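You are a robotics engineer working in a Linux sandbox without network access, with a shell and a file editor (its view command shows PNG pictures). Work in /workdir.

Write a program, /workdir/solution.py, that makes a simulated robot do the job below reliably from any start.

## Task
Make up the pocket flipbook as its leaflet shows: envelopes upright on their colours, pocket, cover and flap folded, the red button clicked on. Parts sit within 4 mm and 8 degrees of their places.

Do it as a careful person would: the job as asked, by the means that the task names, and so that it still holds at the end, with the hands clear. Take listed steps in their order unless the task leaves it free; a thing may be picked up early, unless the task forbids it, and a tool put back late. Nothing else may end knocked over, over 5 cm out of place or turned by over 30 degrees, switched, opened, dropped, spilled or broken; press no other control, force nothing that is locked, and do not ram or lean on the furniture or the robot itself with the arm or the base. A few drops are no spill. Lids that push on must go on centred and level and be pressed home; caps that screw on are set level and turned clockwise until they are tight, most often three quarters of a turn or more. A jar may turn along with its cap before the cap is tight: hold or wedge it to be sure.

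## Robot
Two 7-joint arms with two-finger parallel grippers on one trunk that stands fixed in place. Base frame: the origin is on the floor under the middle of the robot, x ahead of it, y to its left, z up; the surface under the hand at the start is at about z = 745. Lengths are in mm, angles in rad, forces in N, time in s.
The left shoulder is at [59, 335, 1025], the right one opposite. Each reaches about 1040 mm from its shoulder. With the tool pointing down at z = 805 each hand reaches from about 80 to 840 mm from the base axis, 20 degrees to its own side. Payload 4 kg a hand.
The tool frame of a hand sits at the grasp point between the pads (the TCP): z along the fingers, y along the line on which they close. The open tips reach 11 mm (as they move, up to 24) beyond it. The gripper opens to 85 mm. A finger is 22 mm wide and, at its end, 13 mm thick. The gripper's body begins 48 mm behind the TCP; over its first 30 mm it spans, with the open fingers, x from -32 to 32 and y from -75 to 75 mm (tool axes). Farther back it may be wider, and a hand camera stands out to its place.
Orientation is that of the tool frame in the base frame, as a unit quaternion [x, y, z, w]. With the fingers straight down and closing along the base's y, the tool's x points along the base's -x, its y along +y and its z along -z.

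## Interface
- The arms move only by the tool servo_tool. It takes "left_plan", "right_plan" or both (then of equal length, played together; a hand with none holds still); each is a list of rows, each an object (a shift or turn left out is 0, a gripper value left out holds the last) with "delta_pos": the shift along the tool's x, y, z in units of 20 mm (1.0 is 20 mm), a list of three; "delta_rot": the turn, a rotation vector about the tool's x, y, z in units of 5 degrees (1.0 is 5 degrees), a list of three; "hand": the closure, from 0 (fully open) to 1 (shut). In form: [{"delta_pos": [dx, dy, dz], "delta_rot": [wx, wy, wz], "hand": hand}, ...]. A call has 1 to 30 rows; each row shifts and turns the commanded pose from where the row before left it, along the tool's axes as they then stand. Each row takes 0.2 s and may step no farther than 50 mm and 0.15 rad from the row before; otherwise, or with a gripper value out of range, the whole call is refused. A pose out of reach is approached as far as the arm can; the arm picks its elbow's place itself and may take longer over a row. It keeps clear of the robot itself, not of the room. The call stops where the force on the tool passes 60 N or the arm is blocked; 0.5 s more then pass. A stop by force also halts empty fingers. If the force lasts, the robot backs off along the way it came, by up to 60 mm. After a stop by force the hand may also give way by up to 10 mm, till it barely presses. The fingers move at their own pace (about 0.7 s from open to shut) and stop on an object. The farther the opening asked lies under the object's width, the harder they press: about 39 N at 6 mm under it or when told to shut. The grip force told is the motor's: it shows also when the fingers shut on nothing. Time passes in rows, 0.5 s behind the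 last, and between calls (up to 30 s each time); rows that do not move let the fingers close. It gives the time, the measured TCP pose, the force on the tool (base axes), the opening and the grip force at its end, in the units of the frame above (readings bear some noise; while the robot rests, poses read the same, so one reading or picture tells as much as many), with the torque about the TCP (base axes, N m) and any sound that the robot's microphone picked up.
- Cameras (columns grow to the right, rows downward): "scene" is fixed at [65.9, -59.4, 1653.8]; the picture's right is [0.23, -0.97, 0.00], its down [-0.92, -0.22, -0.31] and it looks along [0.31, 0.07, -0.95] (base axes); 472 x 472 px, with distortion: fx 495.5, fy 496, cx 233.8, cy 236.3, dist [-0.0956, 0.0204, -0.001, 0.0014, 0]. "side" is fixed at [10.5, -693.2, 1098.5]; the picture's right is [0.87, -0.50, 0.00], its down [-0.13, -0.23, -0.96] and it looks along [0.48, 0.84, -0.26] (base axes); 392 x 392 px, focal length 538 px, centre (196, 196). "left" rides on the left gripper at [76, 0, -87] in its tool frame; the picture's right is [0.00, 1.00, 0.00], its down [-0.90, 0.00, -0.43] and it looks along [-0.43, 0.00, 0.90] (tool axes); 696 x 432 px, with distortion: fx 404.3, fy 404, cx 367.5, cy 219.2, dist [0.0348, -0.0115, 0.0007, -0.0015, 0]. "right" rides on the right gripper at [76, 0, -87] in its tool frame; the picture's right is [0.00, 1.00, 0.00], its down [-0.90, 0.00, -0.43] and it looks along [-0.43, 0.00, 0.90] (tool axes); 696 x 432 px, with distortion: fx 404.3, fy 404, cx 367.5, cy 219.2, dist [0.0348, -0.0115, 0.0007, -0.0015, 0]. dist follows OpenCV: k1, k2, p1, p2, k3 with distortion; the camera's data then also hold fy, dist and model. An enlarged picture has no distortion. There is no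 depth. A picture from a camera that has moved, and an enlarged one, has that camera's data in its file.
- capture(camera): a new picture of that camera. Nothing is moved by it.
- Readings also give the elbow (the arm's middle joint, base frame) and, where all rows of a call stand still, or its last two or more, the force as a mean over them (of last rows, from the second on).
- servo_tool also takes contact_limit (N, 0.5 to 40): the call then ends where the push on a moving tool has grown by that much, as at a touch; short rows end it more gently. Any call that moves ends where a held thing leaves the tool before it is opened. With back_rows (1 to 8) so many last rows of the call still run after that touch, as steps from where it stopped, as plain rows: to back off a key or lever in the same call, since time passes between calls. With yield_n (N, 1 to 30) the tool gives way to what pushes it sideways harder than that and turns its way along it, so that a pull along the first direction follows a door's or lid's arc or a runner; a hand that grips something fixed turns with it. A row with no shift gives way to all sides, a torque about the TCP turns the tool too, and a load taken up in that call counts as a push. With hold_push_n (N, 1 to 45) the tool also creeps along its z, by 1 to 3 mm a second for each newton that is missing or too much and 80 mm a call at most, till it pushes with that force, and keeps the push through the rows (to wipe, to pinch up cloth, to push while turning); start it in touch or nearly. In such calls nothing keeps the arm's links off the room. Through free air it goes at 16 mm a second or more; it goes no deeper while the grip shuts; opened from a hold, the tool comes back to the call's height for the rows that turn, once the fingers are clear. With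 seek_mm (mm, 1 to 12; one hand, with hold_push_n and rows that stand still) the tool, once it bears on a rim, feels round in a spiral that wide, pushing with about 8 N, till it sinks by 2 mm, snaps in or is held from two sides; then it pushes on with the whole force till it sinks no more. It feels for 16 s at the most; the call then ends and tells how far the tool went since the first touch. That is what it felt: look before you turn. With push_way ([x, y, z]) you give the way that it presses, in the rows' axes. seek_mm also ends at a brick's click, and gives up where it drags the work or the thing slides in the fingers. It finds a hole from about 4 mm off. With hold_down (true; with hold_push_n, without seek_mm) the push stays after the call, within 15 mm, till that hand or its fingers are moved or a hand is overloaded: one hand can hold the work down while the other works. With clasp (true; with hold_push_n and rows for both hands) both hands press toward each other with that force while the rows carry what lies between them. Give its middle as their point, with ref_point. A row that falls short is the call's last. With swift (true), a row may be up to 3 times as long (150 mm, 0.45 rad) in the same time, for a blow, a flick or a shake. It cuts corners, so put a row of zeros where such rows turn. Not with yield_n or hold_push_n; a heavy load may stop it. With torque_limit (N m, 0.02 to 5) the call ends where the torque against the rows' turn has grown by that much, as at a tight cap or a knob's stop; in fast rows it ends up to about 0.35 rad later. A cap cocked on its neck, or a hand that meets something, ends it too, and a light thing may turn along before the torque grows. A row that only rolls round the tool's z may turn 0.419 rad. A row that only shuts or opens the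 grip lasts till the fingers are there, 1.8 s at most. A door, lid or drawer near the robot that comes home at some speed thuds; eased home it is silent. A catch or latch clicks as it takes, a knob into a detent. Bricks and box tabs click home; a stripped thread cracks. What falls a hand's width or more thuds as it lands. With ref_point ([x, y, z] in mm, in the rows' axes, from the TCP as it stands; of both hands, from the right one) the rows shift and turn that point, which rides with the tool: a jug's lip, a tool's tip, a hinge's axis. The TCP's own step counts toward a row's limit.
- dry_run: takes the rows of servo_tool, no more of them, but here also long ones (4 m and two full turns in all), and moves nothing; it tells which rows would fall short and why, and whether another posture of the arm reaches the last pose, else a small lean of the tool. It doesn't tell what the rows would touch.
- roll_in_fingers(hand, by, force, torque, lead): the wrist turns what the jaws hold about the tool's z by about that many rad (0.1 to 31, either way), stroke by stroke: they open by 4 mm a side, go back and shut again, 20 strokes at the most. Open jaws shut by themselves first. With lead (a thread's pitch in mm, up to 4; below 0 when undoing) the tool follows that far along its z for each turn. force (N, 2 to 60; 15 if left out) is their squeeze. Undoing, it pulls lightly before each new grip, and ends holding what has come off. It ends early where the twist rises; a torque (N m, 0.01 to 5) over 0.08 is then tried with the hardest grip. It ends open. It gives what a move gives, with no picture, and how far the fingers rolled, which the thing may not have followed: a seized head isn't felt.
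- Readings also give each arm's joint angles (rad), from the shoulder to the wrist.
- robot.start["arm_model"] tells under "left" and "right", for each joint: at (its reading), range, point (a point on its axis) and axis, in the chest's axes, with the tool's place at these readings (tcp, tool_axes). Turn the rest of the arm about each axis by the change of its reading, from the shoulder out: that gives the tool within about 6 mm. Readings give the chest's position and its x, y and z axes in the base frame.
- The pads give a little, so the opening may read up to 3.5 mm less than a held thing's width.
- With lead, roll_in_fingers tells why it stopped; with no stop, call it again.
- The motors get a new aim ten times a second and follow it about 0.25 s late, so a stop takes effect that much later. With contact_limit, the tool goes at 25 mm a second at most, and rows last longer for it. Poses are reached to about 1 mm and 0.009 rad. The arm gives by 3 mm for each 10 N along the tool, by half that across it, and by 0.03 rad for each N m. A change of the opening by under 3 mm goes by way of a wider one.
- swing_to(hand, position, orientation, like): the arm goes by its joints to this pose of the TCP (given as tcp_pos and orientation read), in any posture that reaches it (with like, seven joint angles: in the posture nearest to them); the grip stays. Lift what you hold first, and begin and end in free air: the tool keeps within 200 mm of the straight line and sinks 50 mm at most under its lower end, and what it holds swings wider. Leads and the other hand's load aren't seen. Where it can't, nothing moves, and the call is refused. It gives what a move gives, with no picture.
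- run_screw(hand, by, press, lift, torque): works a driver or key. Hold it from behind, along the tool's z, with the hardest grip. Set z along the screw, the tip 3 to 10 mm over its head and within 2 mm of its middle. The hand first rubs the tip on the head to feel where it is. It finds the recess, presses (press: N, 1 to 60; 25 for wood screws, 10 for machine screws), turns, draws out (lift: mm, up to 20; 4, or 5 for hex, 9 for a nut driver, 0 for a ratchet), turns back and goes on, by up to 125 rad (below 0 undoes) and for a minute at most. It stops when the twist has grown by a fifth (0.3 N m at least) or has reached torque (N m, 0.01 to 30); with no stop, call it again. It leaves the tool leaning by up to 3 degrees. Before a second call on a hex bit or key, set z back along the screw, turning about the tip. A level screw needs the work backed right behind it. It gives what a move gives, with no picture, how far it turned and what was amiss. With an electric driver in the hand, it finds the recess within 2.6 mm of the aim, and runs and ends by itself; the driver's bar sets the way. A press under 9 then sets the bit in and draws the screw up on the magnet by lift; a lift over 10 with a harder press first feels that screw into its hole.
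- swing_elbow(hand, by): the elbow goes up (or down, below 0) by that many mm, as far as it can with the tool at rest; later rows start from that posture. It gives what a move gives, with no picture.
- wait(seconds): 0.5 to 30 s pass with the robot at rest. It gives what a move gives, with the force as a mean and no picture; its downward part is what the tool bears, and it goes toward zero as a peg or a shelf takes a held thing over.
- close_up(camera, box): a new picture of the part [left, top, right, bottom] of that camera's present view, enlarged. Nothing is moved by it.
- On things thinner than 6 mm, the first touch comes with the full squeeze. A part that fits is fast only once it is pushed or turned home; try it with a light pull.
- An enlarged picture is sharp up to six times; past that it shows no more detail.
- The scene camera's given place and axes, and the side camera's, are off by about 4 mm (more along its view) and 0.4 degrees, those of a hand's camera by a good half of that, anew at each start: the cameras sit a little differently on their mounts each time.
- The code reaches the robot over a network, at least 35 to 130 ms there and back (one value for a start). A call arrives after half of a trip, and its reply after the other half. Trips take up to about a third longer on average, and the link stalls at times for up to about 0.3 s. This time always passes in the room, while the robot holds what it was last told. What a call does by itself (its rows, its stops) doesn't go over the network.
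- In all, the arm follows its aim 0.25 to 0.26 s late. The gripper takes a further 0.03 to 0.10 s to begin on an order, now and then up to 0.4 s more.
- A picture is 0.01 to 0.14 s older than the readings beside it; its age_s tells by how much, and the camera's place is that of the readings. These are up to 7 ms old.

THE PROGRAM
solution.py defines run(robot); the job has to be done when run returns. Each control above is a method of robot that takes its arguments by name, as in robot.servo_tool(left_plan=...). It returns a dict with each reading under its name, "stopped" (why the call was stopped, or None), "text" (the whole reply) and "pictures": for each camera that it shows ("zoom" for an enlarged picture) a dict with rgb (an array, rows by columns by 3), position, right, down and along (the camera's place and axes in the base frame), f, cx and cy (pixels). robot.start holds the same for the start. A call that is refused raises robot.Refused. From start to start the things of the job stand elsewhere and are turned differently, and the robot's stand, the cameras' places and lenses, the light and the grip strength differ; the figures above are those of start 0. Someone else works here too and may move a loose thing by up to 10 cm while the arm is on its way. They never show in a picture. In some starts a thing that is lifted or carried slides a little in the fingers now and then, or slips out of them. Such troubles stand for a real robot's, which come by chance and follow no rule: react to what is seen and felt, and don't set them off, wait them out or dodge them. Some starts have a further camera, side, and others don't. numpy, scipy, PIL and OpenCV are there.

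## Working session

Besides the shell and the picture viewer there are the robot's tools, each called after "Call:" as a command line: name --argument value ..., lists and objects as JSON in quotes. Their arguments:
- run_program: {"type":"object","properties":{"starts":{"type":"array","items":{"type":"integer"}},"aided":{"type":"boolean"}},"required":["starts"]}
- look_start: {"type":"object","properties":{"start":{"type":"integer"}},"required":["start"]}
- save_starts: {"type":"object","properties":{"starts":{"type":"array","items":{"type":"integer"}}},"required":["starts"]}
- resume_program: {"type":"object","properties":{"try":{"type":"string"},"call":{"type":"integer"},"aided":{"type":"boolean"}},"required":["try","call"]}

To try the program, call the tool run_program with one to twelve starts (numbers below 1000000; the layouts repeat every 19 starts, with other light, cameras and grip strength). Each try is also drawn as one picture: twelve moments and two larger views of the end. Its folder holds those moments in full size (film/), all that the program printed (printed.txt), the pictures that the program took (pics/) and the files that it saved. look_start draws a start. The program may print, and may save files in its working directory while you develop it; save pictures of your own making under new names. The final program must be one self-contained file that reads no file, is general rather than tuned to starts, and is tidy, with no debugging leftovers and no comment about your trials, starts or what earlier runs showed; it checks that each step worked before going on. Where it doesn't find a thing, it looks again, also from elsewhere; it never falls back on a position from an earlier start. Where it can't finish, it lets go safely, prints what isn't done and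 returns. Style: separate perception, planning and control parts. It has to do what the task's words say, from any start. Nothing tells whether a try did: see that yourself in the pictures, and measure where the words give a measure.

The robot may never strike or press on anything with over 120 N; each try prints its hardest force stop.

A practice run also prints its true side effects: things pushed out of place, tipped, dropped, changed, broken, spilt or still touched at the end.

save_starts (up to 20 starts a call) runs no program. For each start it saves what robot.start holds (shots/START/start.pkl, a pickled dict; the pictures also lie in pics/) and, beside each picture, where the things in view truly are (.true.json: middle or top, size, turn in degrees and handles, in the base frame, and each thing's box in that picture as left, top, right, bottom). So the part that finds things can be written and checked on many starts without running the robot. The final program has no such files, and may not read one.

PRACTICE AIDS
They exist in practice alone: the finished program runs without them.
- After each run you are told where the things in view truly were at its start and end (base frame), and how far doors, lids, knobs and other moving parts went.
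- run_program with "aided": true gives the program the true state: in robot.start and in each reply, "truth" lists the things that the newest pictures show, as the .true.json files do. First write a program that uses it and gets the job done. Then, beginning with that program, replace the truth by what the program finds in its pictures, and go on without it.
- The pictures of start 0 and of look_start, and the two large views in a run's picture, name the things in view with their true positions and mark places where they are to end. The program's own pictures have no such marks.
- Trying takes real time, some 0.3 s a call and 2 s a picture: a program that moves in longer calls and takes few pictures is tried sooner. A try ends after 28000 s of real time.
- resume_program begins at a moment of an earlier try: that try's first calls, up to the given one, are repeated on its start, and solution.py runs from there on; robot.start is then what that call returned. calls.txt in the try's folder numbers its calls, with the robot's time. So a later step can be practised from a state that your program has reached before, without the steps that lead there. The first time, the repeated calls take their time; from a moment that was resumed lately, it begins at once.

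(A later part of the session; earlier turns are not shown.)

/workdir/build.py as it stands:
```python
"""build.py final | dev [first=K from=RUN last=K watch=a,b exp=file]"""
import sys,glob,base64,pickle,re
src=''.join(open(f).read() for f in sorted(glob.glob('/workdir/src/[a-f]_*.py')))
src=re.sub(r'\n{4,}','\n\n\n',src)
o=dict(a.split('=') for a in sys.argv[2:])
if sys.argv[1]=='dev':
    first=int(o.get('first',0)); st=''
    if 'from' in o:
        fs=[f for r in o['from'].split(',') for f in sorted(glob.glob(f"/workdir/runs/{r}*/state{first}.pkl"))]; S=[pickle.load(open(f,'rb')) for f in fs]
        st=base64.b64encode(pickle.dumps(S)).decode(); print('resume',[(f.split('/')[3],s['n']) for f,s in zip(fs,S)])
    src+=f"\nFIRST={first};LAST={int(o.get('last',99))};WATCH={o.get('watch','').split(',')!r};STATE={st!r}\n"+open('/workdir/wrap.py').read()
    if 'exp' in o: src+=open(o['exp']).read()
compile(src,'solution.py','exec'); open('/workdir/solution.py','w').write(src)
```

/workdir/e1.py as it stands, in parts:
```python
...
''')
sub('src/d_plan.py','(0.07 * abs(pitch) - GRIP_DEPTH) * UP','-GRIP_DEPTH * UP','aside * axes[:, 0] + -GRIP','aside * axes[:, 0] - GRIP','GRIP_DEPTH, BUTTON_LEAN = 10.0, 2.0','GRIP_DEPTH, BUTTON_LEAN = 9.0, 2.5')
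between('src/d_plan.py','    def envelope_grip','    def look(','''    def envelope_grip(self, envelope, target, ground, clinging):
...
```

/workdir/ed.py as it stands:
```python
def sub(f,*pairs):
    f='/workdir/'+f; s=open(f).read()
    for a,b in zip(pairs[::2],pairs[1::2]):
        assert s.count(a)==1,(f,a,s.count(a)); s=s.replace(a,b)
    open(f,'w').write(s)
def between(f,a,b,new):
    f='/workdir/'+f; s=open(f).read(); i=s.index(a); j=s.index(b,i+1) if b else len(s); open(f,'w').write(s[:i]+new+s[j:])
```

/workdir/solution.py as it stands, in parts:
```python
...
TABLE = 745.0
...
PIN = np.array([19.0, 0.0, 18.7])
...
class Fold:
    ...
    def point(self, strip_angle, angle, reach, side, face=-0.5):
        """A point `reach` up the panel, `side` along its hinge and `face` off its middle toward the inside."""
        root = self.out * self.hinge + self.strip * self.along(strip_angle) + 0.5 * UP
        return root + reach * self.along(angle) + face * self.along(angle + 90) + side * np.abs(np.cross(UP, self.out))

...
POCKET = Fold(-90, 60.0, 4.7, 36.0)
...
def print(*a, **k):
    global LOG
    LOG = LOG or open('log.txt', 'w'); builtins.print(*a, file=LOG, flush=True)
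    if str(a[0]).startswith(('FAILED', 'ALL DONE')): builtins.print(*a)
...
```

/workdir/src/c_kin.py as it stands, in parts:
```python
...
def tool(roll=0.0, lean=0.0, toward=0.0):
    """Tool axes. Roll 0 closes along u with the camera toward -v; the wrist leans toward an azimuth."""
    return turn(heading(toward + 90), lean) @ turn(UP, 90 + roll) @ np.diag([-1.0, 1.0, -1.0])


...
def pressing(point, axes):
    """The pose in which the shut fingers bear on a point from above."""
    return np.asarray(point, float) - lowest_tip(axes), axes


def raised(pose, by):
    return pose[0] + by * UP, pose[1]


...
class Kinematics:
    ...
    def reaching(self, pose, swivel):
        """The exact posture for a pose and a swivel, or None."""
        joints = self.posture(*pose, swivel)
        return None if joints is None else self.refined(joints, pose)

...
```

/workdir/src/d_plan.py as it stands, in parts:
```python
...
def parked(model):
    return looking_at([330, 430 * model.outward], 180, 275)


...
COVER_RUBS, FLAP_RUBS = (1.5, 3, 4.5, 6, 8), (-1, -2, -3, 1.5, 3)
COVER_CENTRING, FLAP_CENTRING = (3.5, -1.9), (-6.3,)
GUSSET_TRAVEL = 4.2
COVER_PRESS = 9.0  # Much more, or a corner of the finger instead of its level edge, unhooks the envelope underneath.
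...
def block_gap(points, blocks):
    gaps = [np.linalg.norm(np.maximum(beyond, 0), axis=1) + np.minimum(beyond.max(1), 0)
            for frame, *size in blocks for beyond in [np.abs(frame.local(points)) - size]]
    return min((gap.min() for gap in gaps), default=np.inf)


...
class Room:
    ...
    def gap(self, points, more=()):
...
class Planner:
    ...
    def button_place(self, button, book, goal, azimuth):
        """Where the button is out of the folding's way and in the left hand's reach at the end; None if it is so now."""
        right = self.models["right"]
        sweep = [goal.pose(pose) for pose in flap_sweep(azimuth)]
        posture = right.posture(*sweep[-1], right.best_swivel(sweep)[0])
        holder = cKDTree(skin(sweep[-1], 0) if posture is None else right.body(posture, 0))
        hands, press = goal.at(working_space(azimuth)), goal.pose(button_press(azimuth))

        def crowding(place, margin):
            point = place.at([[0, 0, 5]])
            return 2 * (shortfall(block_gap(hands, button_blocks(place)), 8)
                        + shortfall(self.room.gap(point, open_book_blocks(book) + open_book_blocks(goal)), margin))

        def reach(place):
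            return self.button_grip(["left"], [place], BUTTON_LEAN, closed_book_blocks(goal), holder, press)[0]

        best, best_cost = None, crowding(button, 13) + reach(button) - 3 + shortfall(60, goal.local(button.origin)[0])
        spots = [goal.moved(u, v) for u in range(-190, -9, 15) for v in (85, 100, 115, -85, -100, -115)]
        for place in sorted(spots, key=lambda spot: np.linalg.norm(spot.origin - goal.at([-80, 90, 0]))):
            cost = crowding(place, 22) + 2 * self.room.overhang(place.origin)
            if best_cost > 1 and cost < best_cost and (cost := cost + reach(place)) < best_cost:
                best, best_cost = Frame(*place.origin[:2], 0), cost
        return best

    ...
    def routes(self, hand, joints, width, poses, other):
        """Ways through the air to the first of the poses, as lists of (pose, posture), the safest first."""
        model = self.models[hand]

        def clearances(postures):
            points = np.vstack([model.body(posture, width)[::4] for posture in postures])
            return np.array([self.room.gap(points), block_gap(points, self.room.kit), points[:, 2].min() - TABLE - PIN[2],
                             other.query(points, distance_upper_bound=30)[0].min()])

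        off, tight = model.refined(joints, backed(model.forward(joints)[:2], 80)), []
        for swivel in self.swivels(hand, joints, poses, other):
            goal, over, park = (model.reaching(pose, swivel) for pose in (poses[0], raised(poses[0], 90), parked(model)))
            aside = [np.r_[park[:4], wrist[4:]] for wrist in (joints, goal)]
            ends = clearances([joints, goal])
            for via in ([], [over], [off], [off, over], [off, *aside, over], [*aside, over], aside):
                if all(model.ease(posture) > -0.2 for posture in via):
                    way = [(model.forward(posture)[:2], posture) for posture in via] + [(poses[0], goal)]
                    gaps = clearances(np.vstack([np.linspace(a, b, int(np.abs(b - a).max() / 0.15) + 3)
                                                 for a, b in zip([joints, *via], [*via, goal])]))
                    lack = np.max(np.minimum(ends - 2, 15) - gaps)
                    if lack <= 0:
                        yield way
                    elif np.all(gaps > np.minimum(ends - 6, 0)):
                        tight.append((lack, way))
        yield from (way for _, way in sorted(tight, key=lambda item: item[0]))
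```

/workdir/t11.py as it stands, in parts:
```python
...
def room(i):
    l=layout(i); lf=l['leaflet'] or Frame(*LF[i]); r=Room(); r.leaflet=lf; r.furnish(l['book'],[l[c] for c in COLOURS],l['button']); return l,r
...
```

```bash
cd /workdir && cat > t26.py <<'EOF'
from ed import *
sub('src/d_plan.py','(3.5, -1.9), (-6.3,)','(3.5, -2.3), (-5.8,)','GUSSET_TRAVEL = 4.2','GUSSET_TRAVEL = 4.55')
EOF
python t26.py; sed -n 1,60p src/a_geom.py; cat src/b_view.py; cat src/f_find.py; sed -n 60,68p src/d_plan.py; awk 'length>120{print FILENAME": "FNR}' src/[a-f]_*.py
```

```text
"""Makes up the pocket flipbook: envelopes, pocket, cover, flap and button.

The parts of this file: geometry and dimensions, perception, planning, control, and the job's steps.
Lengths are in mm, angles in degrees (joints in rad), forces in N.
"""
from contextlib import suppress
from functools import lru_cache, partial
from itertools import product

import cv2
import numpy as np
from scipy.optimize import least_squares
from scipy.spatial import ConvexHull, cKDTree
from scipy.spatial.transform import Rotation

# ======================================================================== geometry and dimensions

U, V, UP = np.eye(3)
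TABLE = 745.0

FULL_OPEN = 85.5
PAD = 6.35

ENVELOPE = (62.0, 44.0)
ENVELOPE_THICK = 3.0
SNOWFLAKE = np.array([0.0, 9.0, ENVELOPE_THICK])
REST_TOP = 13.0
CARD_TOP, SHUT_COVER, SHUT_FLAP = 1.2, 10.3, 12.5
PIN = np.array([19.0, 0.0, 18.7])
PIN_BALL = 0.8
BUTTON_RADIUS, BUTTON_HEIGHT, BUTTON_SEAT = 8.6, 12.0, 12.6
BUTTON_PROFILE = [(0, 0), (0, 9.3), (0.8, 10.6), (2.5, 11.5), (5, 12)]
LEAFLET_WIDTH, LEAFLET_HEIGHT, LEAFLET_LEAN, LEAFLET_DOUBT = 420.0, 265.0, 32.0, 3.0


class Failed(Exception):
    """A step could not be done."""


def turn(axis, degrees):
    axis = np.asarray(axis, float)
    return Rotation.from_rotvec(axis / np.linalg.norm(axis) * np.radians(degrees)).as_matrix()


def angle_between(axes, other):
    return Rotation.from_matrix(axes.T @ other).magnitude()


def heading(degrees):
    a = np.radians(degrees)
    return np.array([np.cos(a), np.sin(a), 0.0])


def wrap(degrees):
    return (degrees + 180.0) % 360.0 - 180.0


def unit(vectors):
    return vectors / np.linalg.norm(vectors, axis=-1, keepdims=True)



# ======================================================================== perception

class View:
    """A picture with its camera's place and lens; `correction` shifts and tilts it, in the axes of its `mount`."""

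    def __init__(self, picture, mount, correction):
        self.rgb = np.asarray(picture["rgb"], np.float32)
        self.mount = mount
        shift, spin = self.corrected(correction)
        self.position = np.array(picture["position"], float) + shift
        self.axes = spin @ np.column_stack([picture["right"], picture["down"], picture["along"]])
        self.focal = np.array([picture["f"], picture.get("fy", picture["f"])])
        self.centre = np.array([picture["cx"], picture["cy"]])
        self.dist = picture.get("dist", (0, 0, 0, 0, 0))
        self.size = np.array(self.rgb.shape[1::-1])
        self.free = np.ones(self.rgb.shape[:2], np.float32)

    def corrected(self, correction):
        """A correction as a shift and a turn in the base frame."""
        tilt = self.mount[:, :2] @ np.radians(correction[3:])
        return self.mount @ correction[:3], Rotation.from_rotvec(tilt).as_matrix()

    def project(self, points):
        """Pixels (counted from the picture's corner) of points in the base frame."""
        seen = (points - self.position) @ self.axes
        x, y = (np.clip(seen[..., k] / np.maximum(seen[..., 2], 1.0), -1.3, 1.3) for k in (0, 1))
        k1, k2, p1, p2, k3 = self.dist
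        r2 = x * x + y * y
        gain = 1 + r2 * (k1 + r2 * (k2 + r2 * k3))
        return self.centre + self.focal * np.stack([x * gain + 2 * p1 * x * y + p2 * (r2 + 2 * x * x),
                                                    y * gain + p1 * (r2 + 2 * y * y) + 2 * p2 * x * y], -1)

    def scale(self, points):
        """Pixels per mm at these points."""
        return self.focal[0] / np.maximum((points - self.position) @ self.axes[:, 2], 1.0)

    def hide(self, points, radius):
        """Mark what lies behind small balls at these points as not seen."""
        points = points[(points - self.position) @ self.axes[:, 2] > 30]
        for pixel, scale in zip(self.project(points), self.scale(points)):
            cv2.circle(self.free, (int(pixel[0]), int(pixel[1])), int(radius * scale) + 1, 0, -1)

    def sample(self, points, spacing=0.0):
        """The tones (see `tones`) at a grid of points that far apart, and where they can be seen."""
        grid = (self.project(points) - 0.5).astype(np.float32)
        blur = 0.4 * spacing * self.scale(points.mean((0, 1)))
        image = cv2.GaussianBlur(self.rgb, (0, 0), blur) if blur > 0.5 else self.rgb
        colours, free = (cv2.remap(i, grid, None, cv2.INTER_LINEAR) for i in (image, self.free))
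        return tones(colours), free > 0.99


def tones(rgb):
    """Red against green, blue against green, and brightness, all on log scales: shade changes only the last."""
    red, green, blue = np.moveaxis(np.log(rgb + 10), -1, 0)
    return red - green, blue - green, green


def ramp(value, low, high):
    return np.clip((value - low) / (high - low), 0, 1)


def box(u, v, width, depth):
    return lambda x, y: (np.abs(x - u) <= width / 2) & (np.abs(y - v) <= depth / 2)


def rim(u, v, width, depth, broad):
    """A band of this breadth round a box."""
    inner, outer = box(u, v, width, depth), box(u, v, width + 2 * broad, depth + 2 * broad)
    return lambda x, y: outer(x, y) & ~inner(x, y)


def ring(inner, outer):
    return lambda x, y: (np.hypot(x, y) >= inner) & (np.hypot(x, y) <= outer)


class Overhead:
    """A square of a level plane, redrawn from a view as seen from straight above."""

    def __init__(self, view, middle, height, span, cell):
        self.view, self.height, self.cell = view, height, cell
        ticks = np.arange(-span, span + cell / 2, cell)
        x, y = np.meshgrid(middle[0] + ticks, middle[1] + ticks, indexing="ij")
        self.points = np.stack([x, y, np.full_like(x, TABLE + height)], -1)
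        (self.red, self.blue, self.light), self.seen = view.sample(self.points, cell)

    def tint(self, name):
        """How surely each cell shows this colour, from 0 to 1."""
        red, blue = self.red, self.blue
        if name == "red":
            share = cv2.morphologyEx(ramp(red, 0.45, 0.7), cv2.MORPH_CLOSE, np.ones((int(8 / self.cell) | 1,) * 2))
        elif name == "blue":
            share = ramp(-red, 0.05, 0.2) * ramp(blue, -0.1, 0.0)
        elif name == "green":
            share = ramp(-red, 0.12, 0.3) * ramp(-blue, 0.02, 0.1)
        elif name == "dark":
            share = ramp(-self.light, -4.3, -3.9) * ramp(blue - red, -0.3, -0.15)
        else:
            wood = self.seen & (np.abs(red - 0.19) < 0.1) & (np.abs(blue + 0.36) < 0.12)
            level = np.median((blue - red)[wood]) if wood.any() else -0.52
            share = ramp(blue - red - level, 0.1, 0.22) * ramp(red, -0.2, -0.1) * ramp(self.light, 4.2, 4.6)
        return (share * self.seen).astype(np.float32)

    def within(self, frame, shape):
        """The cells of a shape in a frame that are seen."""
        return shape(*np.moveaxis(frame.local(self.points), -1, 0)[:2]) & self.seen

    def distance(self, point):
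        return np.linalg.norm((self.points - point)[..., :2], axis=-1)

    def match(self, pattern, size, yaws, handicap=0.0):
        """The frame in which a pattern of (colour, weight, shape) fits best, and its score: 1 for a perfect fit."""
        ticks = np.arange(-np.ceil(size / self.cell), np.ceil(size / self.cell) + 1) * self.cell
        x, y = np.meshgrid(ticks, ticks, indexing="ij")
        tints = {name: self.tint(name) for name, _, _ in pattern}
        best, best_score = None, -np.inf
        for yaw in yaws:
            cos, sin, _ = heading(yaw)
            kernels = {name: np.zeros_like(x, np.float32) for name in tints}
            for name, weight, shape in pattern:
                inside = shape(x * cos + y * sin, y * cos - x * sin)
                kernels[name] += weight * inside / inside.sum()
            scores = sum(cv2.filter2D(tints[name], -1, kernels[name], borderType=cv2.BORDER_CONSTANT)
                         for name in tints)
            scores = cv2.GaussianBlur(scores, (0, 0), 0.7) - handicap
            peak = np.unravel_index(scores.argmax(), scores.shape)
            if scores[peak] > best_score:
                best, best_score = Frame(*self.points[peak][:2], yaw), scores[peak]
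        return best, float(best_score)

    def behind(self, leaflet):
        """The cells that are hidden by the leaflet, whose pictures look like the things."""
        if leaflet is None:
            return False
        eye, cells = leaflet.local(self.view.position), leaflet.local(self.points)
        face = heading(LEAFLET_LEAN) @ [V, -UP, U]
        share = (-eye @ face) / np.maximum((cells - eye) @ face, 1e-6)
        hit = eye + share[..., None] * (cells - eye)
        return (share < 1) & (np.abs(hit[..., 0]) < LEAFLET_WIDTH / 2 + 10) & (hit[..., 2] < LEAFLET_HEIGHT + 20)


def book_pattern(bare):
    pattern = []
    for colour in ("red", "blue", "green"):
        u, v, _ = slot(colour, 5)
        pattern += [(colour, 1 / 3, rim(u, v, 51, 34, 6)), (colour, -1 / 3, rim(u, v, 71, 53, 6))]
        if bare:
            pattern.append((colour, -1 / 3, box(u, v, 40, 24)))
    return pattern


def envelope_pattern(colour):
    return [(colour, 1, box(0, 0, 59, 41)), (colour, -1, rim(0, 0, 66, 48, 7))]


BUTTON_PATTERN = [("red", 1, ring(0, 7.5)), ("red", -2, ring(15, 22))]
LEAFLET_PATTERN = [("pale", 1, box(0, 8, 410, 12)), ("pale", -1, box(0, -6, 410, 8)),
                   ("pale", -0.15, box(-230, 5, 20, 10)), ("pale", -0.15, box(230, 5, 20, 10))]


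# ======================================================================== the job's steps

class Finder:
    """Moves the cameras to find the things, and keeps where each was last seen."""

    def __init__(self, robot, body, room):
        self.body, self.room, self.eyes = body, room, Eyes(robot, body.arms)
        self.book, self.cover_angle, self.shut = None, 5.0, False
        self.things, self.lifted = {}, set()

    def slot(self, colour):
        u, v, z = slot(colour, self.cover_angle)
        return self.book.moved(u, v, 0, z)

    def ground(self, name):
        """Points on top of all that a thing may lie on or beside."""
        book, blocks = self.book.at(closed_book_top() if self.shut else open_book_top()), list(self.room.rests)
        for other in set() if self.shut else set(LABELS) - {name}:
            if other == "button":
                blocks += button_blocks(self.things[other])
            elif other in self.lifted:
                blocks += envelope_blocks([self.book.moved(*slot(other, 0)[:2], 0, CARD_TOP)])
            else:
                blocks += envelope_blocks([self.things[other]])
        return np.vstack([book] + [frame.at(sheet(2 * width, 2 * depth, top)) for frame, width, depth, top in blocks])

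    def overviews(self, hands):
        """Views of the whole table: the scene camera's, then those of the free hands from high up."""
        arms = [self.body.arms[hand] for hand in hands]
        for arm in arms:
            self.body.park(arm)
        yield self.eyes.view("scene")
        for arm in arms:
            for x in (320, 480):
                self.body.travel(arm, [looking_at([x, 190 * arm.model.outward], 180, 315)], FULL_OPEN)
                yield self.eyes.view(arm.name)
            self.body.park(arm)

    def search_book(self, bare=False):
        for view in self.overviews(self.body.arms):
            book = spot_book(view, [450, 0], 400, bare)
            if book:
                self.room.leaflet = spot_leaflet(view, book) or self.room.leaflet
                return book
        raise Failed("the book was not found")

    def guesses(self, name, hands):
        """Where a thing may be: where it was, then wherever something like it shows; no place more than twice."""
        tried = [self.things[name]] if self.things[name] else []
        yield from list(tried)
        for view in self.overviews(hands):
            for _ in range(2):
                refuted = [place for place in tried if sum(place.offset(other)[0] < 30 for other in tried) > 1]
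                if thing := spot(name, view, self.book.origin, 400, self.room.leaflet, refuted):
                    tried.append(thing)
                    yield thing

    def calibrate(self, arm):
        """Find how a hand's camera sits, by looking at the book with the hand turned and leaning."""
        for turned in (0, 30, -30):
            views = []
            for pose in calibration_poses(arm.model.outward, turned):
                with suppress(Failed):
                    self.body.travel(arm, [self.book.pose(pose)], FULL_OPEN)
                    views.append(self.eyes.view(arm.name))
            rough = len(views) > 1 and spot_book(views[-1], self.book.origin, 250)
            found = rough and measure_camera(views, rough)
            if found:
                self.book, self.eyes.corrections[arm.name] = found
                return self.body.park(arm)
            self.book = rough or self.search_book()
        raise Failed(f"the {arm.name} camera does not show the book clearly")

    def survey(self):
        """Calibrate the cameras on the book, and find all the things."""
        self.book = self.search_book(bare=True)
        for arm in self.body.arms.values():
            self.calibrate(arm)
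        view = self.eyes.view("scene")
        rough = spot_book(view, self.book.origin, 180, bare=True)
        if rough and rough.offset(self.book)[0] < 25:
            self.eyes.corrections["scene"][:3] = self.book.origin - rough.origin
            view.position += self.book.origin - rough.origin
        self.room.leaflet = spot_leaflet(view, self.book) or self.room.leaflet
        for name in LABELS:
            self.things[name] = spot(name, view, self.book.origin, 400, self.room.leaflet)
        for name in LABELS:
            self.find(name)
        self.room.furnish(self.book, [self.things[colour] for colour in COLOURS], self.things["button"])

    def see_book(self, view):
        """Measure the open book in a view; True if it shows."""
        found = measure_book(view, self.book, self.cover_angle)
        if found:
            self.book, self.cover_angle = found
        return bool(found)

    def see(self, name, view):
        """Measure an envelope or the button in a view, where it was or else near by; True if it shows."""
        def measure(guess):
            if name == "button":
                button = measure_button(view, Frame(*guess.origin[:2], 0))
                return standing(view, button, self.ground(name)) if button and name in self.lifted else button
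            if name in self.lifted:
                self.see_book(view)
                return measure_fallen(view, name, guess.origin, self.ground(name))
            return measure_envelope(view, name, guess)

        found = measure(self.things[name])
        if not found and (rough := spot(name, view, self.things[name].origin, 180, self.room.leaflet)):
            found = measure(rough)
        self.things[name] = found or self.things[name]
        return bool(found)

    def still_there(self, name, view):
        """Whether a view from close by shows the thing where it was measured."""
        thing = self.things[name]
        if name == "button":
            found = measure_button(view, thing)
            return bool(found) and found.offset(thing)[0] < 4
        found = find_snowflake(view, name, thing.at(SNOWFLAKE), 8)
        return found is not None and np.linalg.norm(found - thing.at(SNOWFLAKE)) < 4

    def view_of(self, point, hands, attempt=0):
        """A view from above a point, by the hand that gets there best; from another side at each attempt."""
        holder = self.body.beside(self.body.arms[hands[0]]) if len(hands) == 1 else None
        hand, pose = self.body.planner.look(point, hands, (180, 225, 135, 270, 90)[attempt % 5], holder)
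        self.body.travel(self.body.make_way(hand, hands), [pose], FULL_OPEN)
        return self.eyes.view(hand)

    def views_of_book(self, hands):
        return (self.view_of(self.book.at([-30, 0, 0]), hands, attempt) for attempt in range(3))

    def find_book(self):
        if not any(map(self.see_book, self.views_of_book(HANDS))):
            self.book = self.search_book()
            if not any(map(self.see_book, self.views_of_book(HANDS))):
                raise Failed("the book does not show clearly")

    def find(self, name, hands=HANDS):
        for attempt, guess in enumerate(self.guesses(name, hands)):
            self.things[name] = guess
            if self.see(name, self.view_of(guess.origin, hands, attempt)):
                return
        raise Failed(f"the {LABELS[name]} was not found")
# The hands' axes, places and ways at the book, in its frame. A panel's state is (strip's angle, panel's angle).
POCKET_SIDE, COVER_SIDE, SWEEP_SIDE, FLAP_SIDE, FLAP_HOLD_SIDE = 33.0, 30.0, 42.0, -22.0, -37.0
POCKET_AXES, SWEEP_AXES = tool(75, 32, 0), tool(-7, 32, 173)
BOOK_HOLD = pressing([-4, 35, 4], tool(0, 25, 180))

POCKET_START = pressing([POCKET_SIDE, -119.5, 2.5], tool(75, 12, 0))
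POCKET_STAND, POCKET_SWEEP = (
    [pressing(POCKET.point(strip, angle, reach, side) - 13.5 * V, tool(75, lean, 0)) for angle, reach, side, lean in way]
    for strip, way in ((10, ((90, 18, 33, 12), (90, 2, 33, 12))),
src/d_plan.py: 67
src/d_plan.py: 325
src/d_plan.py: 367
src/d_plan.py: 372
```

```bash
cd /workdir && cat src/b_w_fit.py
```

```text
def paleness(red, blue, light):
    return blue - np.abs(red) + 0.2 * light


EDGE_TONES = {"red": lambda red, blue, light: red, "blue": lambda red, blue, light: blue - red,
              "green": lambda red, blue, light: -red, "cream": paleness}


def edges(corners):
    """Points along the sides of a polygon that runs anticlockwise, and the level directions out of it."""
    points, outward = [], []
    for start, end in zip(corners, np.roll(corners, -1, 0)):
        share = np.linspace(0.08, 0.92, int(np.linalg.norm(end - start) / 3))[:, None]
        points.append(start + share * (end - start))
        outward.append(np.tile(unit(np.cross(end - start, UP)), (len(share), 1)))
    return np.vstack(points), np.vstack(outward)


def silhouette(frame, outline, profile, eye):
    """The outline of a low solid as an eye sees it. Its profile lists (inset, height) from the foot up."""
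    points, outward = frame.at(outline[0]), outline[1] @ frame.rot.T
    slant = np.sum((points - eye) * outward, 1) / (eye[2] - frame.origin[2])
    inset, height = np.array(profile, float).T
    edge = (slant[:, None] * height - inset).argmax(1)
    return points - inset[edge, None] * outward + height[edge, None] * UP, outward


def trace(view, points, outward, tone, reach):
    """Where, within `reach` of each point, the tone falls most steeply going outward; and if that is to be trusted."""
    steps = np.arange(-reach - 1, reach + 1.01, 0.2)
    along = np.cross(UP, outward)
    lines = points[:, None] + steps[:, None] * outward[:, None]
    samples = [view.sample(lines + shift * along[:, None]) for shift in (-1, 0, 1)]
    level = np.mean([tone(*values) for values, _ in samples], 0).astype(np.float32)
    fall = -np.gradient(cv2.GaussianBlur(level, (9, 1), 1.6), 0.2, axis=1)
    peak = 5 + fall[:, 5:-5].argmax(1)
    before, top, after = (fall[np.arange(len(peak)), peak + k] for k in (-1, 0, 1))
    found = steps[peak] + 0.1 * np.clip((after - before) / np.maximum(2 * top - before - after, 1e-6), -1, 1)
    seen = np.all([free for _, free in samples], (0, 2))
    return points + found[:, None] * outward, seen, seen & (top > 0.03)


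def fit_outline(views, shape, tone, guess, spread):
    """Fit shape(values, view) -> (points, outward) to the edges in the views.

    `spread` tells how far each value may lie from its guess. Gives the values and the share of the outline that fits.
    """
    guess = values = np.array(guess, float)
    for reach in (5.0, 2.5, 1.2):
        targets, normals, seen = [], [], 0
        for view in views:
            points, outward = shape(values, view)
            found, visible, good = trace(view, points, outward, tone, reach)
            along = np.cross(UP, outward[good])
            pixels = view.project(found[good])
            across = unit(view.project(found[good] + along) - pixels)[:, ::-1] * [1, -1]
            targets.append((view, good, pixels, across / view.scale(found[good])[:, None]))
            normals.append(outward[good, :2])
            seen += max(visible.sum(), 0.4 * len(points))

        def misfit(trial):
            return np.concatenate([np.sum((view.project(shape(trial, view)[0][good]) - pixels) * across, 1)
                                   for view, good, pixels, across in targets])

        values = least_squares(lambda trial: np.r_[misfit(trial), 0.3 * (trial - guess) / spread], values,
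                               loss="soft_l1" if reach > 4 else "cauchy", f_scale=0.3, max_nfev=25).x
    fitting = np.vstack(normals)[np.abs(misfit(values)) < 0.6]
    pinned = np.linalg.eigvalsh(fitting.T @ fitting)[0] > 5
    return values, pinned * len(fitting) / seen


BACK_OUTLINE = edges(corners(2 * COVER.hinge, 2 * POCKET.hinge))
COVER_OUTLINE = edges(corners(COVER.length, 2 * POCKET.hinge))
ENVELOPE_OUTLINE = edges(corners(*ENVELOPE))


def open_book_shape(values, view):
    """The white back and cover of the open book at (x, y, yaw, cover's angle) and, if given, a camera's error."""
    book, angle = Frame(*values[:3]), values[3]
    reach, side, _ = ([COVER.length / 2, 0, 0] + COVER_OUTLINE[0] * [-1, 1, 1]).T
    cover = COVER.point(0, angle, reach[:, None], side[:, None], 0.5)
    points = book.at(np.vstack([BACK_OUTLINE[0] + UP, cover]))
    if len(values) > 4:
        shift, spin = view.corrected(values[4:])
        points = view.position + (points - view.position - shift) @ spin
    return points, np.vstack([BACK_OUTLINE[1], COVER_OUTLINE[1]]) @ book.rot.T


def envelope_shape(values, view):
    return silhouette(Frame(*values), ENVELOPE_OUTLINE, [(0, 0), (0, ENVELOPE_THICK)], view.position)


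def button_shape(values, view):
    frame = Frame(values[0], values[1], 0, values[2])
    return silhouette(frame, (BUTTON_RADIUS * CIRCLE, CIRCLE), BUTTON_PROFILE, view.position)


def find_snowflake(view, colour, middle, reach):
    """The middle of the six-armed snowflake on an envelope of this colour, level with a point and near it; or None."""
    def mean(image, weights):
        return cv2.filter2D(image.astype(np.float32), -1, weights / np.count_nonzero(weights))

    over = Overhead(view, middle, middle[2] - TABLE, reach + 13, 0.5)
    x, y = np.meshgrid(*[np.arange(-24, 25) * over.cell] * 2)
    arms, around, disc = (ring(*radii)(x, y) for radii in ((3.5, 8), (9.3, 12), (0, 12)))
    level = cv2.GaussianBlur(over.red, (0, 0), 0.7)
    sixfold = np.hypot(*(mean(level, arms * wave(6 * np.arctan2(y, x))) for wave in (np.cos, np.sin)))
    scores = sixfold / np.sqrt(np.abs(mean(level ** 2, disc) - mean(level, disc) ** 2) + 0.02 ** 2)
    paper = 1 - sum(map(over.tint, ("red", "blue", "green"))) if colour == "cream" else over.tint(colour)
    scores[(over.distance(middle) > reach) | (mean(paper * over.seen, around) < 0.4)] = 0
    peak = np.unravel_index(scores.argmax(), scores.shape)
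    return over.points[peak] if scores[peak] > 0.3 else None


def find_pin(view, near, reach):
    """The tip of the brass pin near a point, or None. The view has to slant, so that the tip stands out."""
    over = Overhead(view, near, PIN[2] - PIN_BALL, reach + 18, 0.15)
    brass = (cv2.GaussianBlur(over.blue, (0, 0), 1.0) < -0.58) & (over.red < 0.7) & over.seen
    brass = cv2.morphologyEx(brass.astype(np.uint8), cv2.MORPH_CLOSE, np.ones((7, 7)))
    count, labels, stats, _ = cv2.connectedComponentsWithStats(cv2.morphologyEx(brass, cv2.MORPH_OPEN, np.ones((3, 3))))
    sight = unit(near - view.position)
    away = unit(sight * [1, 1, 0])
    tips = []
    for label in range(1, count):
        if 25 < stats[label, cv2.CC_STAT_AREA] * over.cell ** 2 < 300:
            points = over.points[labels == label]
            ahead = points @ away
            tip = points[ahead > ahead.max() - 1.2].mean(0)
            tips.append(tip + away * (ahead.max() - tip @ away + PIN_BALL / sight[2]))
    tips = [tip for tip in tips if np.linalg.norm((tip - near)[:2]) < reach]
    return min(tips, key=lambda tip: np.linalg.norm(tip - near), default=None)


def spot_book(view, near, span, bare=False):
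    """The open book, roughly, by its coloured frames; or None."""
    yaws = range(-165, -14, 5)
    book, score = Overhead(view, near, 4, span, 3).match(book_pattern(bare), 150, yaws)
    return book if score > 0.3 else None


def spot_leaflet(view, book):
    """The middle of the leaflet's foot behind the book, or None."""
    over = Overhead(view, book.at([0, 170, 0]), 0, 420, 3)
    u, v, _ = np.moveaxis(book.local(over.points), -1, 0)
    leaflet, score = over.match(LEAFLET_PATTERN, 245, book.yaw + np.arange(-46, 47, 2),
                                (np.abs(u) > 260) | (v < 55) | (v > 320))
    return leaflet if score > 0.4 else None


def spot(name, view, near, span, leaflet, not_at=()):
    """An envelope or the button, roughly, and rather near a point than far from it; or None."""
    button = name == "button"
    over = Overhead(view, near, BUTTON_HEIGHT / 2 if button else REST_TOP, span, 2 if button else 2.5)
    handicap = over.behind(leaflet) + 0.0008 * np.maximum(over.distance(near) - 200, 0)
    handicap += sum(over.distance(frame.origin) < 40 for frame in not_at)
    frame, score = (over.match(BUTTON_PATTERN, 22, [0], handicap) if button else
                    over.match(envelope_pattern(name), 55, range(-180, 0, 6), handicap))
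    return frame if score > (0.45 if button else 0.55) else None


def measure_book(view, guess, cover_angle):
    """The open book and its cover's angle from its white outline, or None."""
    starts = [(guess, cover_angle)]
    if rough := spot_book(view, guess.origin, 250):
        starts += [(rough, angle) for angle in (4, 16, 30)]
    starts += [(guess.moved(0, v), cover_angle) for v in (-6, 6)]
    best, best_share = None, 0.6
    for book, angle in starts:
        values, share = fit_outline([view], open_book_shape, paleness, [*book.origin[:2], book.yaw, angle],
                                    [10, 10, 5, 4])
        if share > best_share + 0.01:
            best, best_share = (Frame(*values[:3]), values[3]), share
    return best


def shows_pocket_folded(view, book):
    """Whether the pocket's greenish outside lies over the cream envelope."""
    over = Overhead(view, book.origin, 6, 70, 1)
    pocket, paper = (over.red[over.within(book, box(u, v, 36, 8))] for u, v in ((0, -53), (-10, 0)))
    return min(len(pocket), len(paper)) > 30 and np.median(pocket) < np.median(paper) - 0.04


def shows_book_shut(view, book):
    """Whether the dark cover lies on the book, and the pale flap on the cover."""
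    over = Overhead(view, book.origin, 10, 80, 1)
    cover, flap = (over.tint("dark")[over.within(book, part)] for part in (box(-25, 0, 24, 100), box(30, 0, 18, 50)))
    return min(len(cover), len(flap)) > 30 and cover.mean() > 0.5 and flap.mean() < 0.3


def measure_camera(views, guess):
    """The book and a hand camera's correction, from views of the book with the hand turned differently; or None."""
    values, share = fit_outline(views, open_book_shape, paleness, [*guess.origin[:2], guess.yaw, 6] + [0] * 5,
                                [20, 20, 10, 3, 4, 4, 4, 0.3, 0.3])
    return (Frame(*values[:3]), values[4:]) if share > 0.8 and np.abs(values[4:]).max() < 10 else None


def along_sight(view, frame, height):
    """A frame moved along the line of sight to the height at which the thing is known to lie."""
    sight = frame.origin - view.position
    return Frame(*(frame.origin + sight * (height - frame.height) / sight[2])[:2], frame.yaw, height)


def standing(view, frame, ground):
    """A small thing, measured as if on the table, moved along the line of sight to where it meets these points."""
    for height in np.arange(REST_TOP + ENVELOPE_THICK, 0, -0.5):
        foot = along_sight(view, frame, height)
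        if np.any((np.linalg.norm(ground[:, :2] - foot.origin[:2], axis=1) < 3) & (ground[:, 2] > foot.origin[2])):
            return foot
    return frame


def measure_envelope(view, colour, guess):
    """The underside of an envelope lying level on its rest or the table, with v toward its snowflake; or None."""
    values, share = fit_outline([view], envelope_shape, EDGE_TONES[colour],
                                [*guess.origin[:2], guess.yaw, REST_TOP - ENVELOPE_THICK], [20, 20, 10, 10])
    if share < 0.55 or not -12 < values[3] < REST_TOP + 8:
        return None
    frame = along_sight(view, Frame(*values), REST_TOP if values[3] > 5 else 0.0)
    for candidate in (frame, frame.moved(0, 0, 180)):
        if find_snowflake(view, colour, candidate.at(SNOWFLAKE), 3) is not None:
            return candidate
    return None


def outline_contrast(view, envelope):
    """How much of an envelope's outline shows as an edge of any kind, less the share of edges inside it."""
    points, outward = ENVELOPE_OUTLINE
    lines = points[:, None] + np.arange(-7, 1.5, 2)[:, None] * outward[:, None] + ENVELOPE_THICK * UP
    values, seen = view.sample(envelope.at(lines))
    jumps = np.linalg.norm(np.diff(values, axis=2), axis=0)
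    jumps = jumps / (jumps + 0.1) * seen.all(1, keepdims=True)
    return jumps[:, -1].mean() - jumps[:, :-1].mean()


def measure_fallen(view, colour, near, ground):
    """The underside of an envelope that may lie aslant on other things, from its snowflake and outline; or None."""
    def lying(yaw, normal, offset):
        sight = snowflake - view.position
        top = snowflake + sight * (offset + ENVELOPE_THICK - normal @ snowflake) / (normal @ sight)
        x, y, z = top - Frame(0, 0, yaw, 0, normal).rot @ SNOWFLAKE
        return Frame(x, y, yaw, z - TABLE, normal)

    def settled(yaw, height, shift, sag):
        under = ground - sag * (ground[:, 2:] - TABLE) * UP
        return lying(yaw, *resting_plane(lying(yaw, UP, TABLE + height).moved(*shift), under))

    snowflake = find_snowflake(view, colour, np.r_[near[:2], TABLE + 7], 90)
    if snowflake is None:
        return None
    ground = ground[np.linalg.norm(ground - snowflake, axis=1) < 60]
    doubts = [(3, shift, 0) for shift in ((0, 0), (3, 0), (-3, 0), (0, 3), (0, -3))]
    doubts += [(REST_TOP, (0, 0), 0), (3, (0, 0), 0.5)]
    contrast = partial(outline_contrast, view)
    yaw = max((settled(yaw, *doubt) for yaw in range(0, 360, 4) for doubt in doubts), key=contrast).yaw
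    envelope = max((settled(yaw + turned, *doubt) for turned in range(-3, 4) for doubt in doubts), key=contrast)
    return envelope if contrast(envelope) > 0.12 else None


def measure_button(view, guess, held=False):
    """The middle of the button's foot, or None. A held button's height is taken as known."""
    values, share = fit_outline([view], button_shape, EDGE_TONES["red"], [*guess.origin[:2], guess.height],
                                [20, 20, 0.01 if held else 6])
    if share < (0.5 if held else 0.65) or abs(values[2] - guess.height) > 30:
        return None
    return along_sight(view, Frame(*values[:2], 0, values[2]), guess.height)


class Eyes:
    """Takes pictures, with the cameras' errors taken out and the hands masked."""

    def __init__(self, robot, arms):
        self.robot, self.arms = robot, arms
        self.corrections = {camera: np.zeros(5) for camera in (*arms, "scene")}

    def view(self, camera, around=None, radius=30):
        """A new view; enlarged round a point, if one is given."""
        view = self.wrap(camera, self.robot.capture(camera=camera)["pictures"][camera])
        if around is not None:
            pixel, half = view.project(around), radius * view.scale(around) * np.array([1.4, 1])
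            part = np.clip([pixel - half, pixel + half], 0, view.size).astype(int)
            if np.all(part[1] - part[0] > 20):
                reply = self.robot.close_up(camera=camera, box=part.ravel().tolist())
                view = self.wrap(camera, reply["pictures"]["zoom"])
        return view

    def wrap(self, camera, picture):
        if camera not in self.arms:
            return View(picture, np.eye(3), self.corrections[camera])
        view = View(picture, self.arms[camera].rot, self.corrections[camera])
        for arm in self.arms.values():
            view.hide(skin((arm.pos, arm.rot), arm.width), 2.5)
        return view
```

```bash
cd /workdir && cat > t26.py <<'EOF'
from ed import *
sub('src/d_plan.py','''    [pressing(POCKET.point(strip, angle, reach, side) - 13.5 * V, tool(75, lean, 0)) for angle, reach, side, lean in way]
''','''    [pressing(POCKET.point(strip, *place) - 13.5 * V, tool(75, lean, 0)) for *place, lean in way]
''','''"""Where the button is out of the folding's way and in the left hand's reach at the end; None if it is so now."""''',
'''"""Where the button is out of the folding's way and then in the left hand's reach; None if it is so now."""''',
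'''            return np.array([self.room.gap(points), block_gap(points, self.room.kit), points[:, 2].min() - TABLE - PIN[2],
                             other.query(points, distance_upper_bound=30)[0].min()])
''','''            return np.array([self.room.gap(points), block_gap(points, self.room.kit),
                             points[:, 2].min() - TABLE - PIN[2],
                             other.query(points, distance_upper_bound=30)[0].min()])
''','''            goal, over, park = (model.reaching(pose, swivel) for pose in (poses[0], raised(poses[0], 90), parked(model)))
''','''            goal, over = (model.reaching(raised(poses[0], height), swivel) for height in (0, 90))
            park = model.reaching(parked(model), swivel)
''')
EOF
python t26.py; python build.py final; awk 'length>120{print FILENAME": "FNR}' solution.py; wc solution.py; python -m pyflakes solution.py 2>&1 | head; python - <<'EOF'
import re,ast
s=open('/workdir/solution.py').read()
t=ast.parse(s)
names=set()
for n in ast.walk(t):
    if isinstance(n,(ast.FunctionDef,ast.ClassDef)): names.add(n.name)
for n in t.body:
    if isinstance(n,ast.Assign):
        for m in ast.walk(n):
            if isinstance(m,ast.Name) and isinstance(m.ctx,ast.Store): names.add(m.id)
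print([n for n in names if len(re.findall(r'\b'+n+r'\b',s))<2])
EOF
cat src/c_kin.py src/d_hand.py | head -190; sed -n 1,3p src/d_plan.py; cp solution.py old/final_089.py
```

```text
 2026 11332 97627 solution.py
python3.13: No module named pyflakes
[]


# ======================================================================== planning

def tool(roll=0.0, lean=0.0, toward=0.0):
    """Tool axes. Roll 0 closes along u with the camera toward -v; the wrist leans toward an azimuth."""
    return turn(heading(toward + 90), lean) @ turn(UP, 90 + roll) @ np.diag([-1.0, 1.0, -1.0])


def tip_reach(width):
    """How far the fingertips stand out beyond the TCP at this opening."""
    return float(np.interp(width, [0, 20, 43, 60, 73, 85], [24, 24, 22.1, 19, 15.3, 10.8]))


def tips_at(point, axes, width=0.0):
    """The pose that has the middle between the fingertips at a point."""
    return np.asarray(point, float) - axes[:, 2] * tip_reach(width), axes


def lowest_tip(axes):
    """From the TCP to the lowest spot of the shut fingertips."""
    corners = np.array([[x, y, tip_reach(0)] for x in (-8, 8) for y in (-PAD, PAD)]) @ axes.T
    return corners[corners[:, 2] < corners[:, 2].min() + 0.3].mean(0)


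def pressing(point, axes):
    """The pose in which the shut fingers bear on a point from above."""
    return np.asarray(point, float) - lowest_tip(axes), axes


def raised(pose, by):
    return pose[0] + by * UP, pose[1]


def backed(pose, by):
    """A pose drawn back along the fingers."""
    return pose[0] - by * pose[1][:, 2], pose[1]




class Kinematics:
    """One arm's joints: exact forward model, and postures from its ideal shoulder-elbow-wrist form."""

    def __init__(self, model, chest):
        self.at = np.array(model["at"])
        self.range = np.array(model["range"])
        self.points = np.array(model["point"]) + chest
        self.axes = np.array(model["axis"])
        self.axes /= np.linalg.norm(self.axes, axis=1)[:, None]
        self.tcp = np.array(model["tcp"]) + chest
        self.rot = Rotation.from_matrix(np.array(model["tool_axes"]).T).as_matrix()
        tcp, self.rot_zero, points, axes = self.forward(np.zeros(7))
        self.signs = np.sign([axes[i][1 if i % 2 else 2] for i in range(7)])
        self.shoulder = np.array([points[0][0], points[0][1], points[1][2]])
        self.upper, self.fore, self.hand = np.diff([points[1][2], points[3][2], points[5][2], tcp[2]])
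        self.outward = np.sign(self.shoulder[1])

    def forward(self, joints):
        rot, shift, points, axes = np.eye(3), np.zeros(3), [], []
        turns = Rotation.from_rotvec(self.axes * (joints - self.at)[:, None]).as_matrix()
        for axis, point, step in zip(self.axes, self.points, turns):
            points.append(rot @ point + shift)
            axes.append(rot @ axis)
            shift = shift + rot @ (point - step @ point)
            rot = rot @ step
        return rot @ self.tcp + shift, rot @ self.rot, np.array(points), np.array(axes)

    def posture(self, pos, rot, swivel):
        """Joint angles with the elbow swung outward from the top by `swivel` degrees, or None."""
        wrist = pos - self.hand * rot[:, 2]
        span = np.linalg.norm(wrist - self.shoulder)
        bend = (span ** 2 - self.upper ** 2 - self.fore ** 2) / (2 * self.upper * self.fore)
        if abs(bend) >= 1:
            return None
        line = (wrist - self.shoulder) / span
        top = UP - line * line[2]
        top /= np.linalg.norm(top)
        angle = np.radians(swivel)
        out = np.cos(angle) * top + np.sin(angle) * self.outward * cross(top, line)
        along = (span ** 2 + self.upper ** 2 - self.fore ** 2) / (2 * span)
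        elbow = self.shoulder + along * line + np.sqrt(self.upper ** 2 - along ** 2) * out
        upper, fore = (elbow - self.shoulder) / self.upper, (wrist - elbow) / self.fore
        hinge = cross(upper, fore)
        hinge /= np.linalg.norm(hinge)
        first = zyz(np.column_stack([cross(hinge, upper), hinge, upper]))
        last = zyz(np.array([cross(hinge, fore), hinge, fore]) @ rot @ self.rot_zero.T)
        return np.array([*first, np.arccos(bend), *last]) * self.signs

    def refined(self, joints, pose):
        """The posture near `joints` that reaches the pose with the exact model."""
        for _ in range(3):
            tcp, rot, points, axes = self.forward(joints)
            rates = np.vstack([np.cross(axes, tcp - points).T, self.hand * axes.T])
            error = np.r_[pose[0] - tcp, self.hand * Rotation.from_matrix(pose[1] @ rot.T).as_rotvec()]
            joints = joints + np.linalg.lstsq(rates, error, rcond=0.01)[0]
        return joints

    def reaching(self, pose, swivel):
        """The exact posture for a pose and a swivel, or None."""
        joints = self.posture(*pose, swivel)
        return None if joints is None else self.refined(joints, pose)

    def ease(self, joints):
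        """The least distance (rad) of a posture from a joint's stop or from a singular joint."""
        if joints is None:
            return -1.0
        room = np.minimum(joints - self.range[:, 0], self.range[:, 1] - joints)
        room[3] = min(3 * (self.range[3, 1] - joints[3]), joints[3] - 0.2)
        return float(min(room.min(), abs(joints[1]) - 0.05, abs(joints[5]) - 0.1))

    def ease_along(self, poses, swivel):
        """The least ease of poses that follow each other, below 0 if a joint would have to pass its stop."""
        postures = [self.posture(*pose, swivel) for pose in poses]
        ease = min(map(self.ease, postures))
        return -0.5 if ease > -0.5 and np.ptp(postures, axis=0).max() > np.pi else ease

    def best_swivel(self, poses, swivels=range(-20, 81, 10)):
        """The elbow's swivel that suits all these poses best, and their least ease with it."""
        eases = {swivel: self.ease_along(poses, swivel) for swivel in swivels}
        best = max(eases, key=lambda swivel: min(eases[swivel], 0.6) - 0.002 * abs(swivel - 30))
        return best, eases[best]

    def strain(self, poses):
        """A cost, in the units of mm of clearance, that grows as the poses come near the arm's limits."""
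        return 100 * max(0.0, 0.3 - self.best_swivel(poses, (-20, 10, 40, 70))[1])

    def forearm(self, joints):
        """Points on the skin of the forearm."""
        _, _, points, axes = self.forward(joints)
        ring = 55 * CIRCLE[::4, :2] @ np.array([axes[3], cross(axes[3], axes[4])])
        return (np.linspace(points[3], points[5], 10)[:, None] + ring).reshape(-1, 3)

    def body(self, joints, width):
        return np.vstack([skin(self.forward(joints)[:2], width), self.forearm(joints)])


def zyz(m):
    return np.arctan2(m[1, 2], m[0, 2]), np.arccos(np.clip(m[2, 2], -1, 1)), np.arctan2(m[2, 1], -m[2, 0])


def box_points(x, y, z, gap):
    grids = [np.linspace(a, b, int(abs(b - a) / gap) + 2) for a, b in (x, y, z)]
    points = np.stack(np.meshgrid(*grids, indexing="ij"), -1)
    shell = np.ones(points.shape[:3], bool)
    shell[1:-1, 1:-1, 1:-1] = False
    return points[shell]


def tube_points(radius, z, gap):
    angles = np.linspace(0, 2 * np.pi, int(2 * np.pi * radius / gap))
    return np.array([[radius * np.cos(a), radius * np.sin(a), k]
                     for a in angles for k in np.linspace(*z, int(abs(z[1] - z[0]) / gap) + 2)])


@lru_cache(None)
def hand_points(width):
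    """Points on the skin of the gripper, its camera and the wrist, in the tool's axes."""
    tip, half = tip_reach(width), width / 2
    finger = np.vstack([
        box_points((-11, 11), (half, half + PAD), (tip - 38, tip), 4),
        box_points((-11, 11), (half + PAD, half + 13), (tip - 38, tip - 6.5), 4),
        box_points((-14.5, 14.5), (half, min(half + 33, 75)), (tip - 61, tip - 33), 7),
        box_points((-19, 19), (0, half / 2 + 17), (-70, tip - 58), 8),
        box_points((-14, 14), (58, 75), (-70, -33), 7),
        box_points((-14, 14), (40, 70), (-95, -70), 8)])
    return np.vstack([
        finger, finger * [1, -1, 1], box_points((-19, 19), (-42, 42), (-100, -50), 10),
        tube_points(38, (-165, -98), 12), tube_points(42, (-260, -165), 14), tube_points(50, (-360, -260), 16),
        box_points((-55, -30), (-18, 18), (-122, -80), 10), box_points((65, 100), (-16, 16), (-118, -82), 9),
        box_points((35, 70), (-6, 6), (-125, -103), 10), box_points((35, 80), (-50, 50), (-163, -135), 12)])


def skin(pose, width):
    return pose[0] + hand_points(round(width)) @ pose[1].T


def fork(point, axes, width, fold):
```

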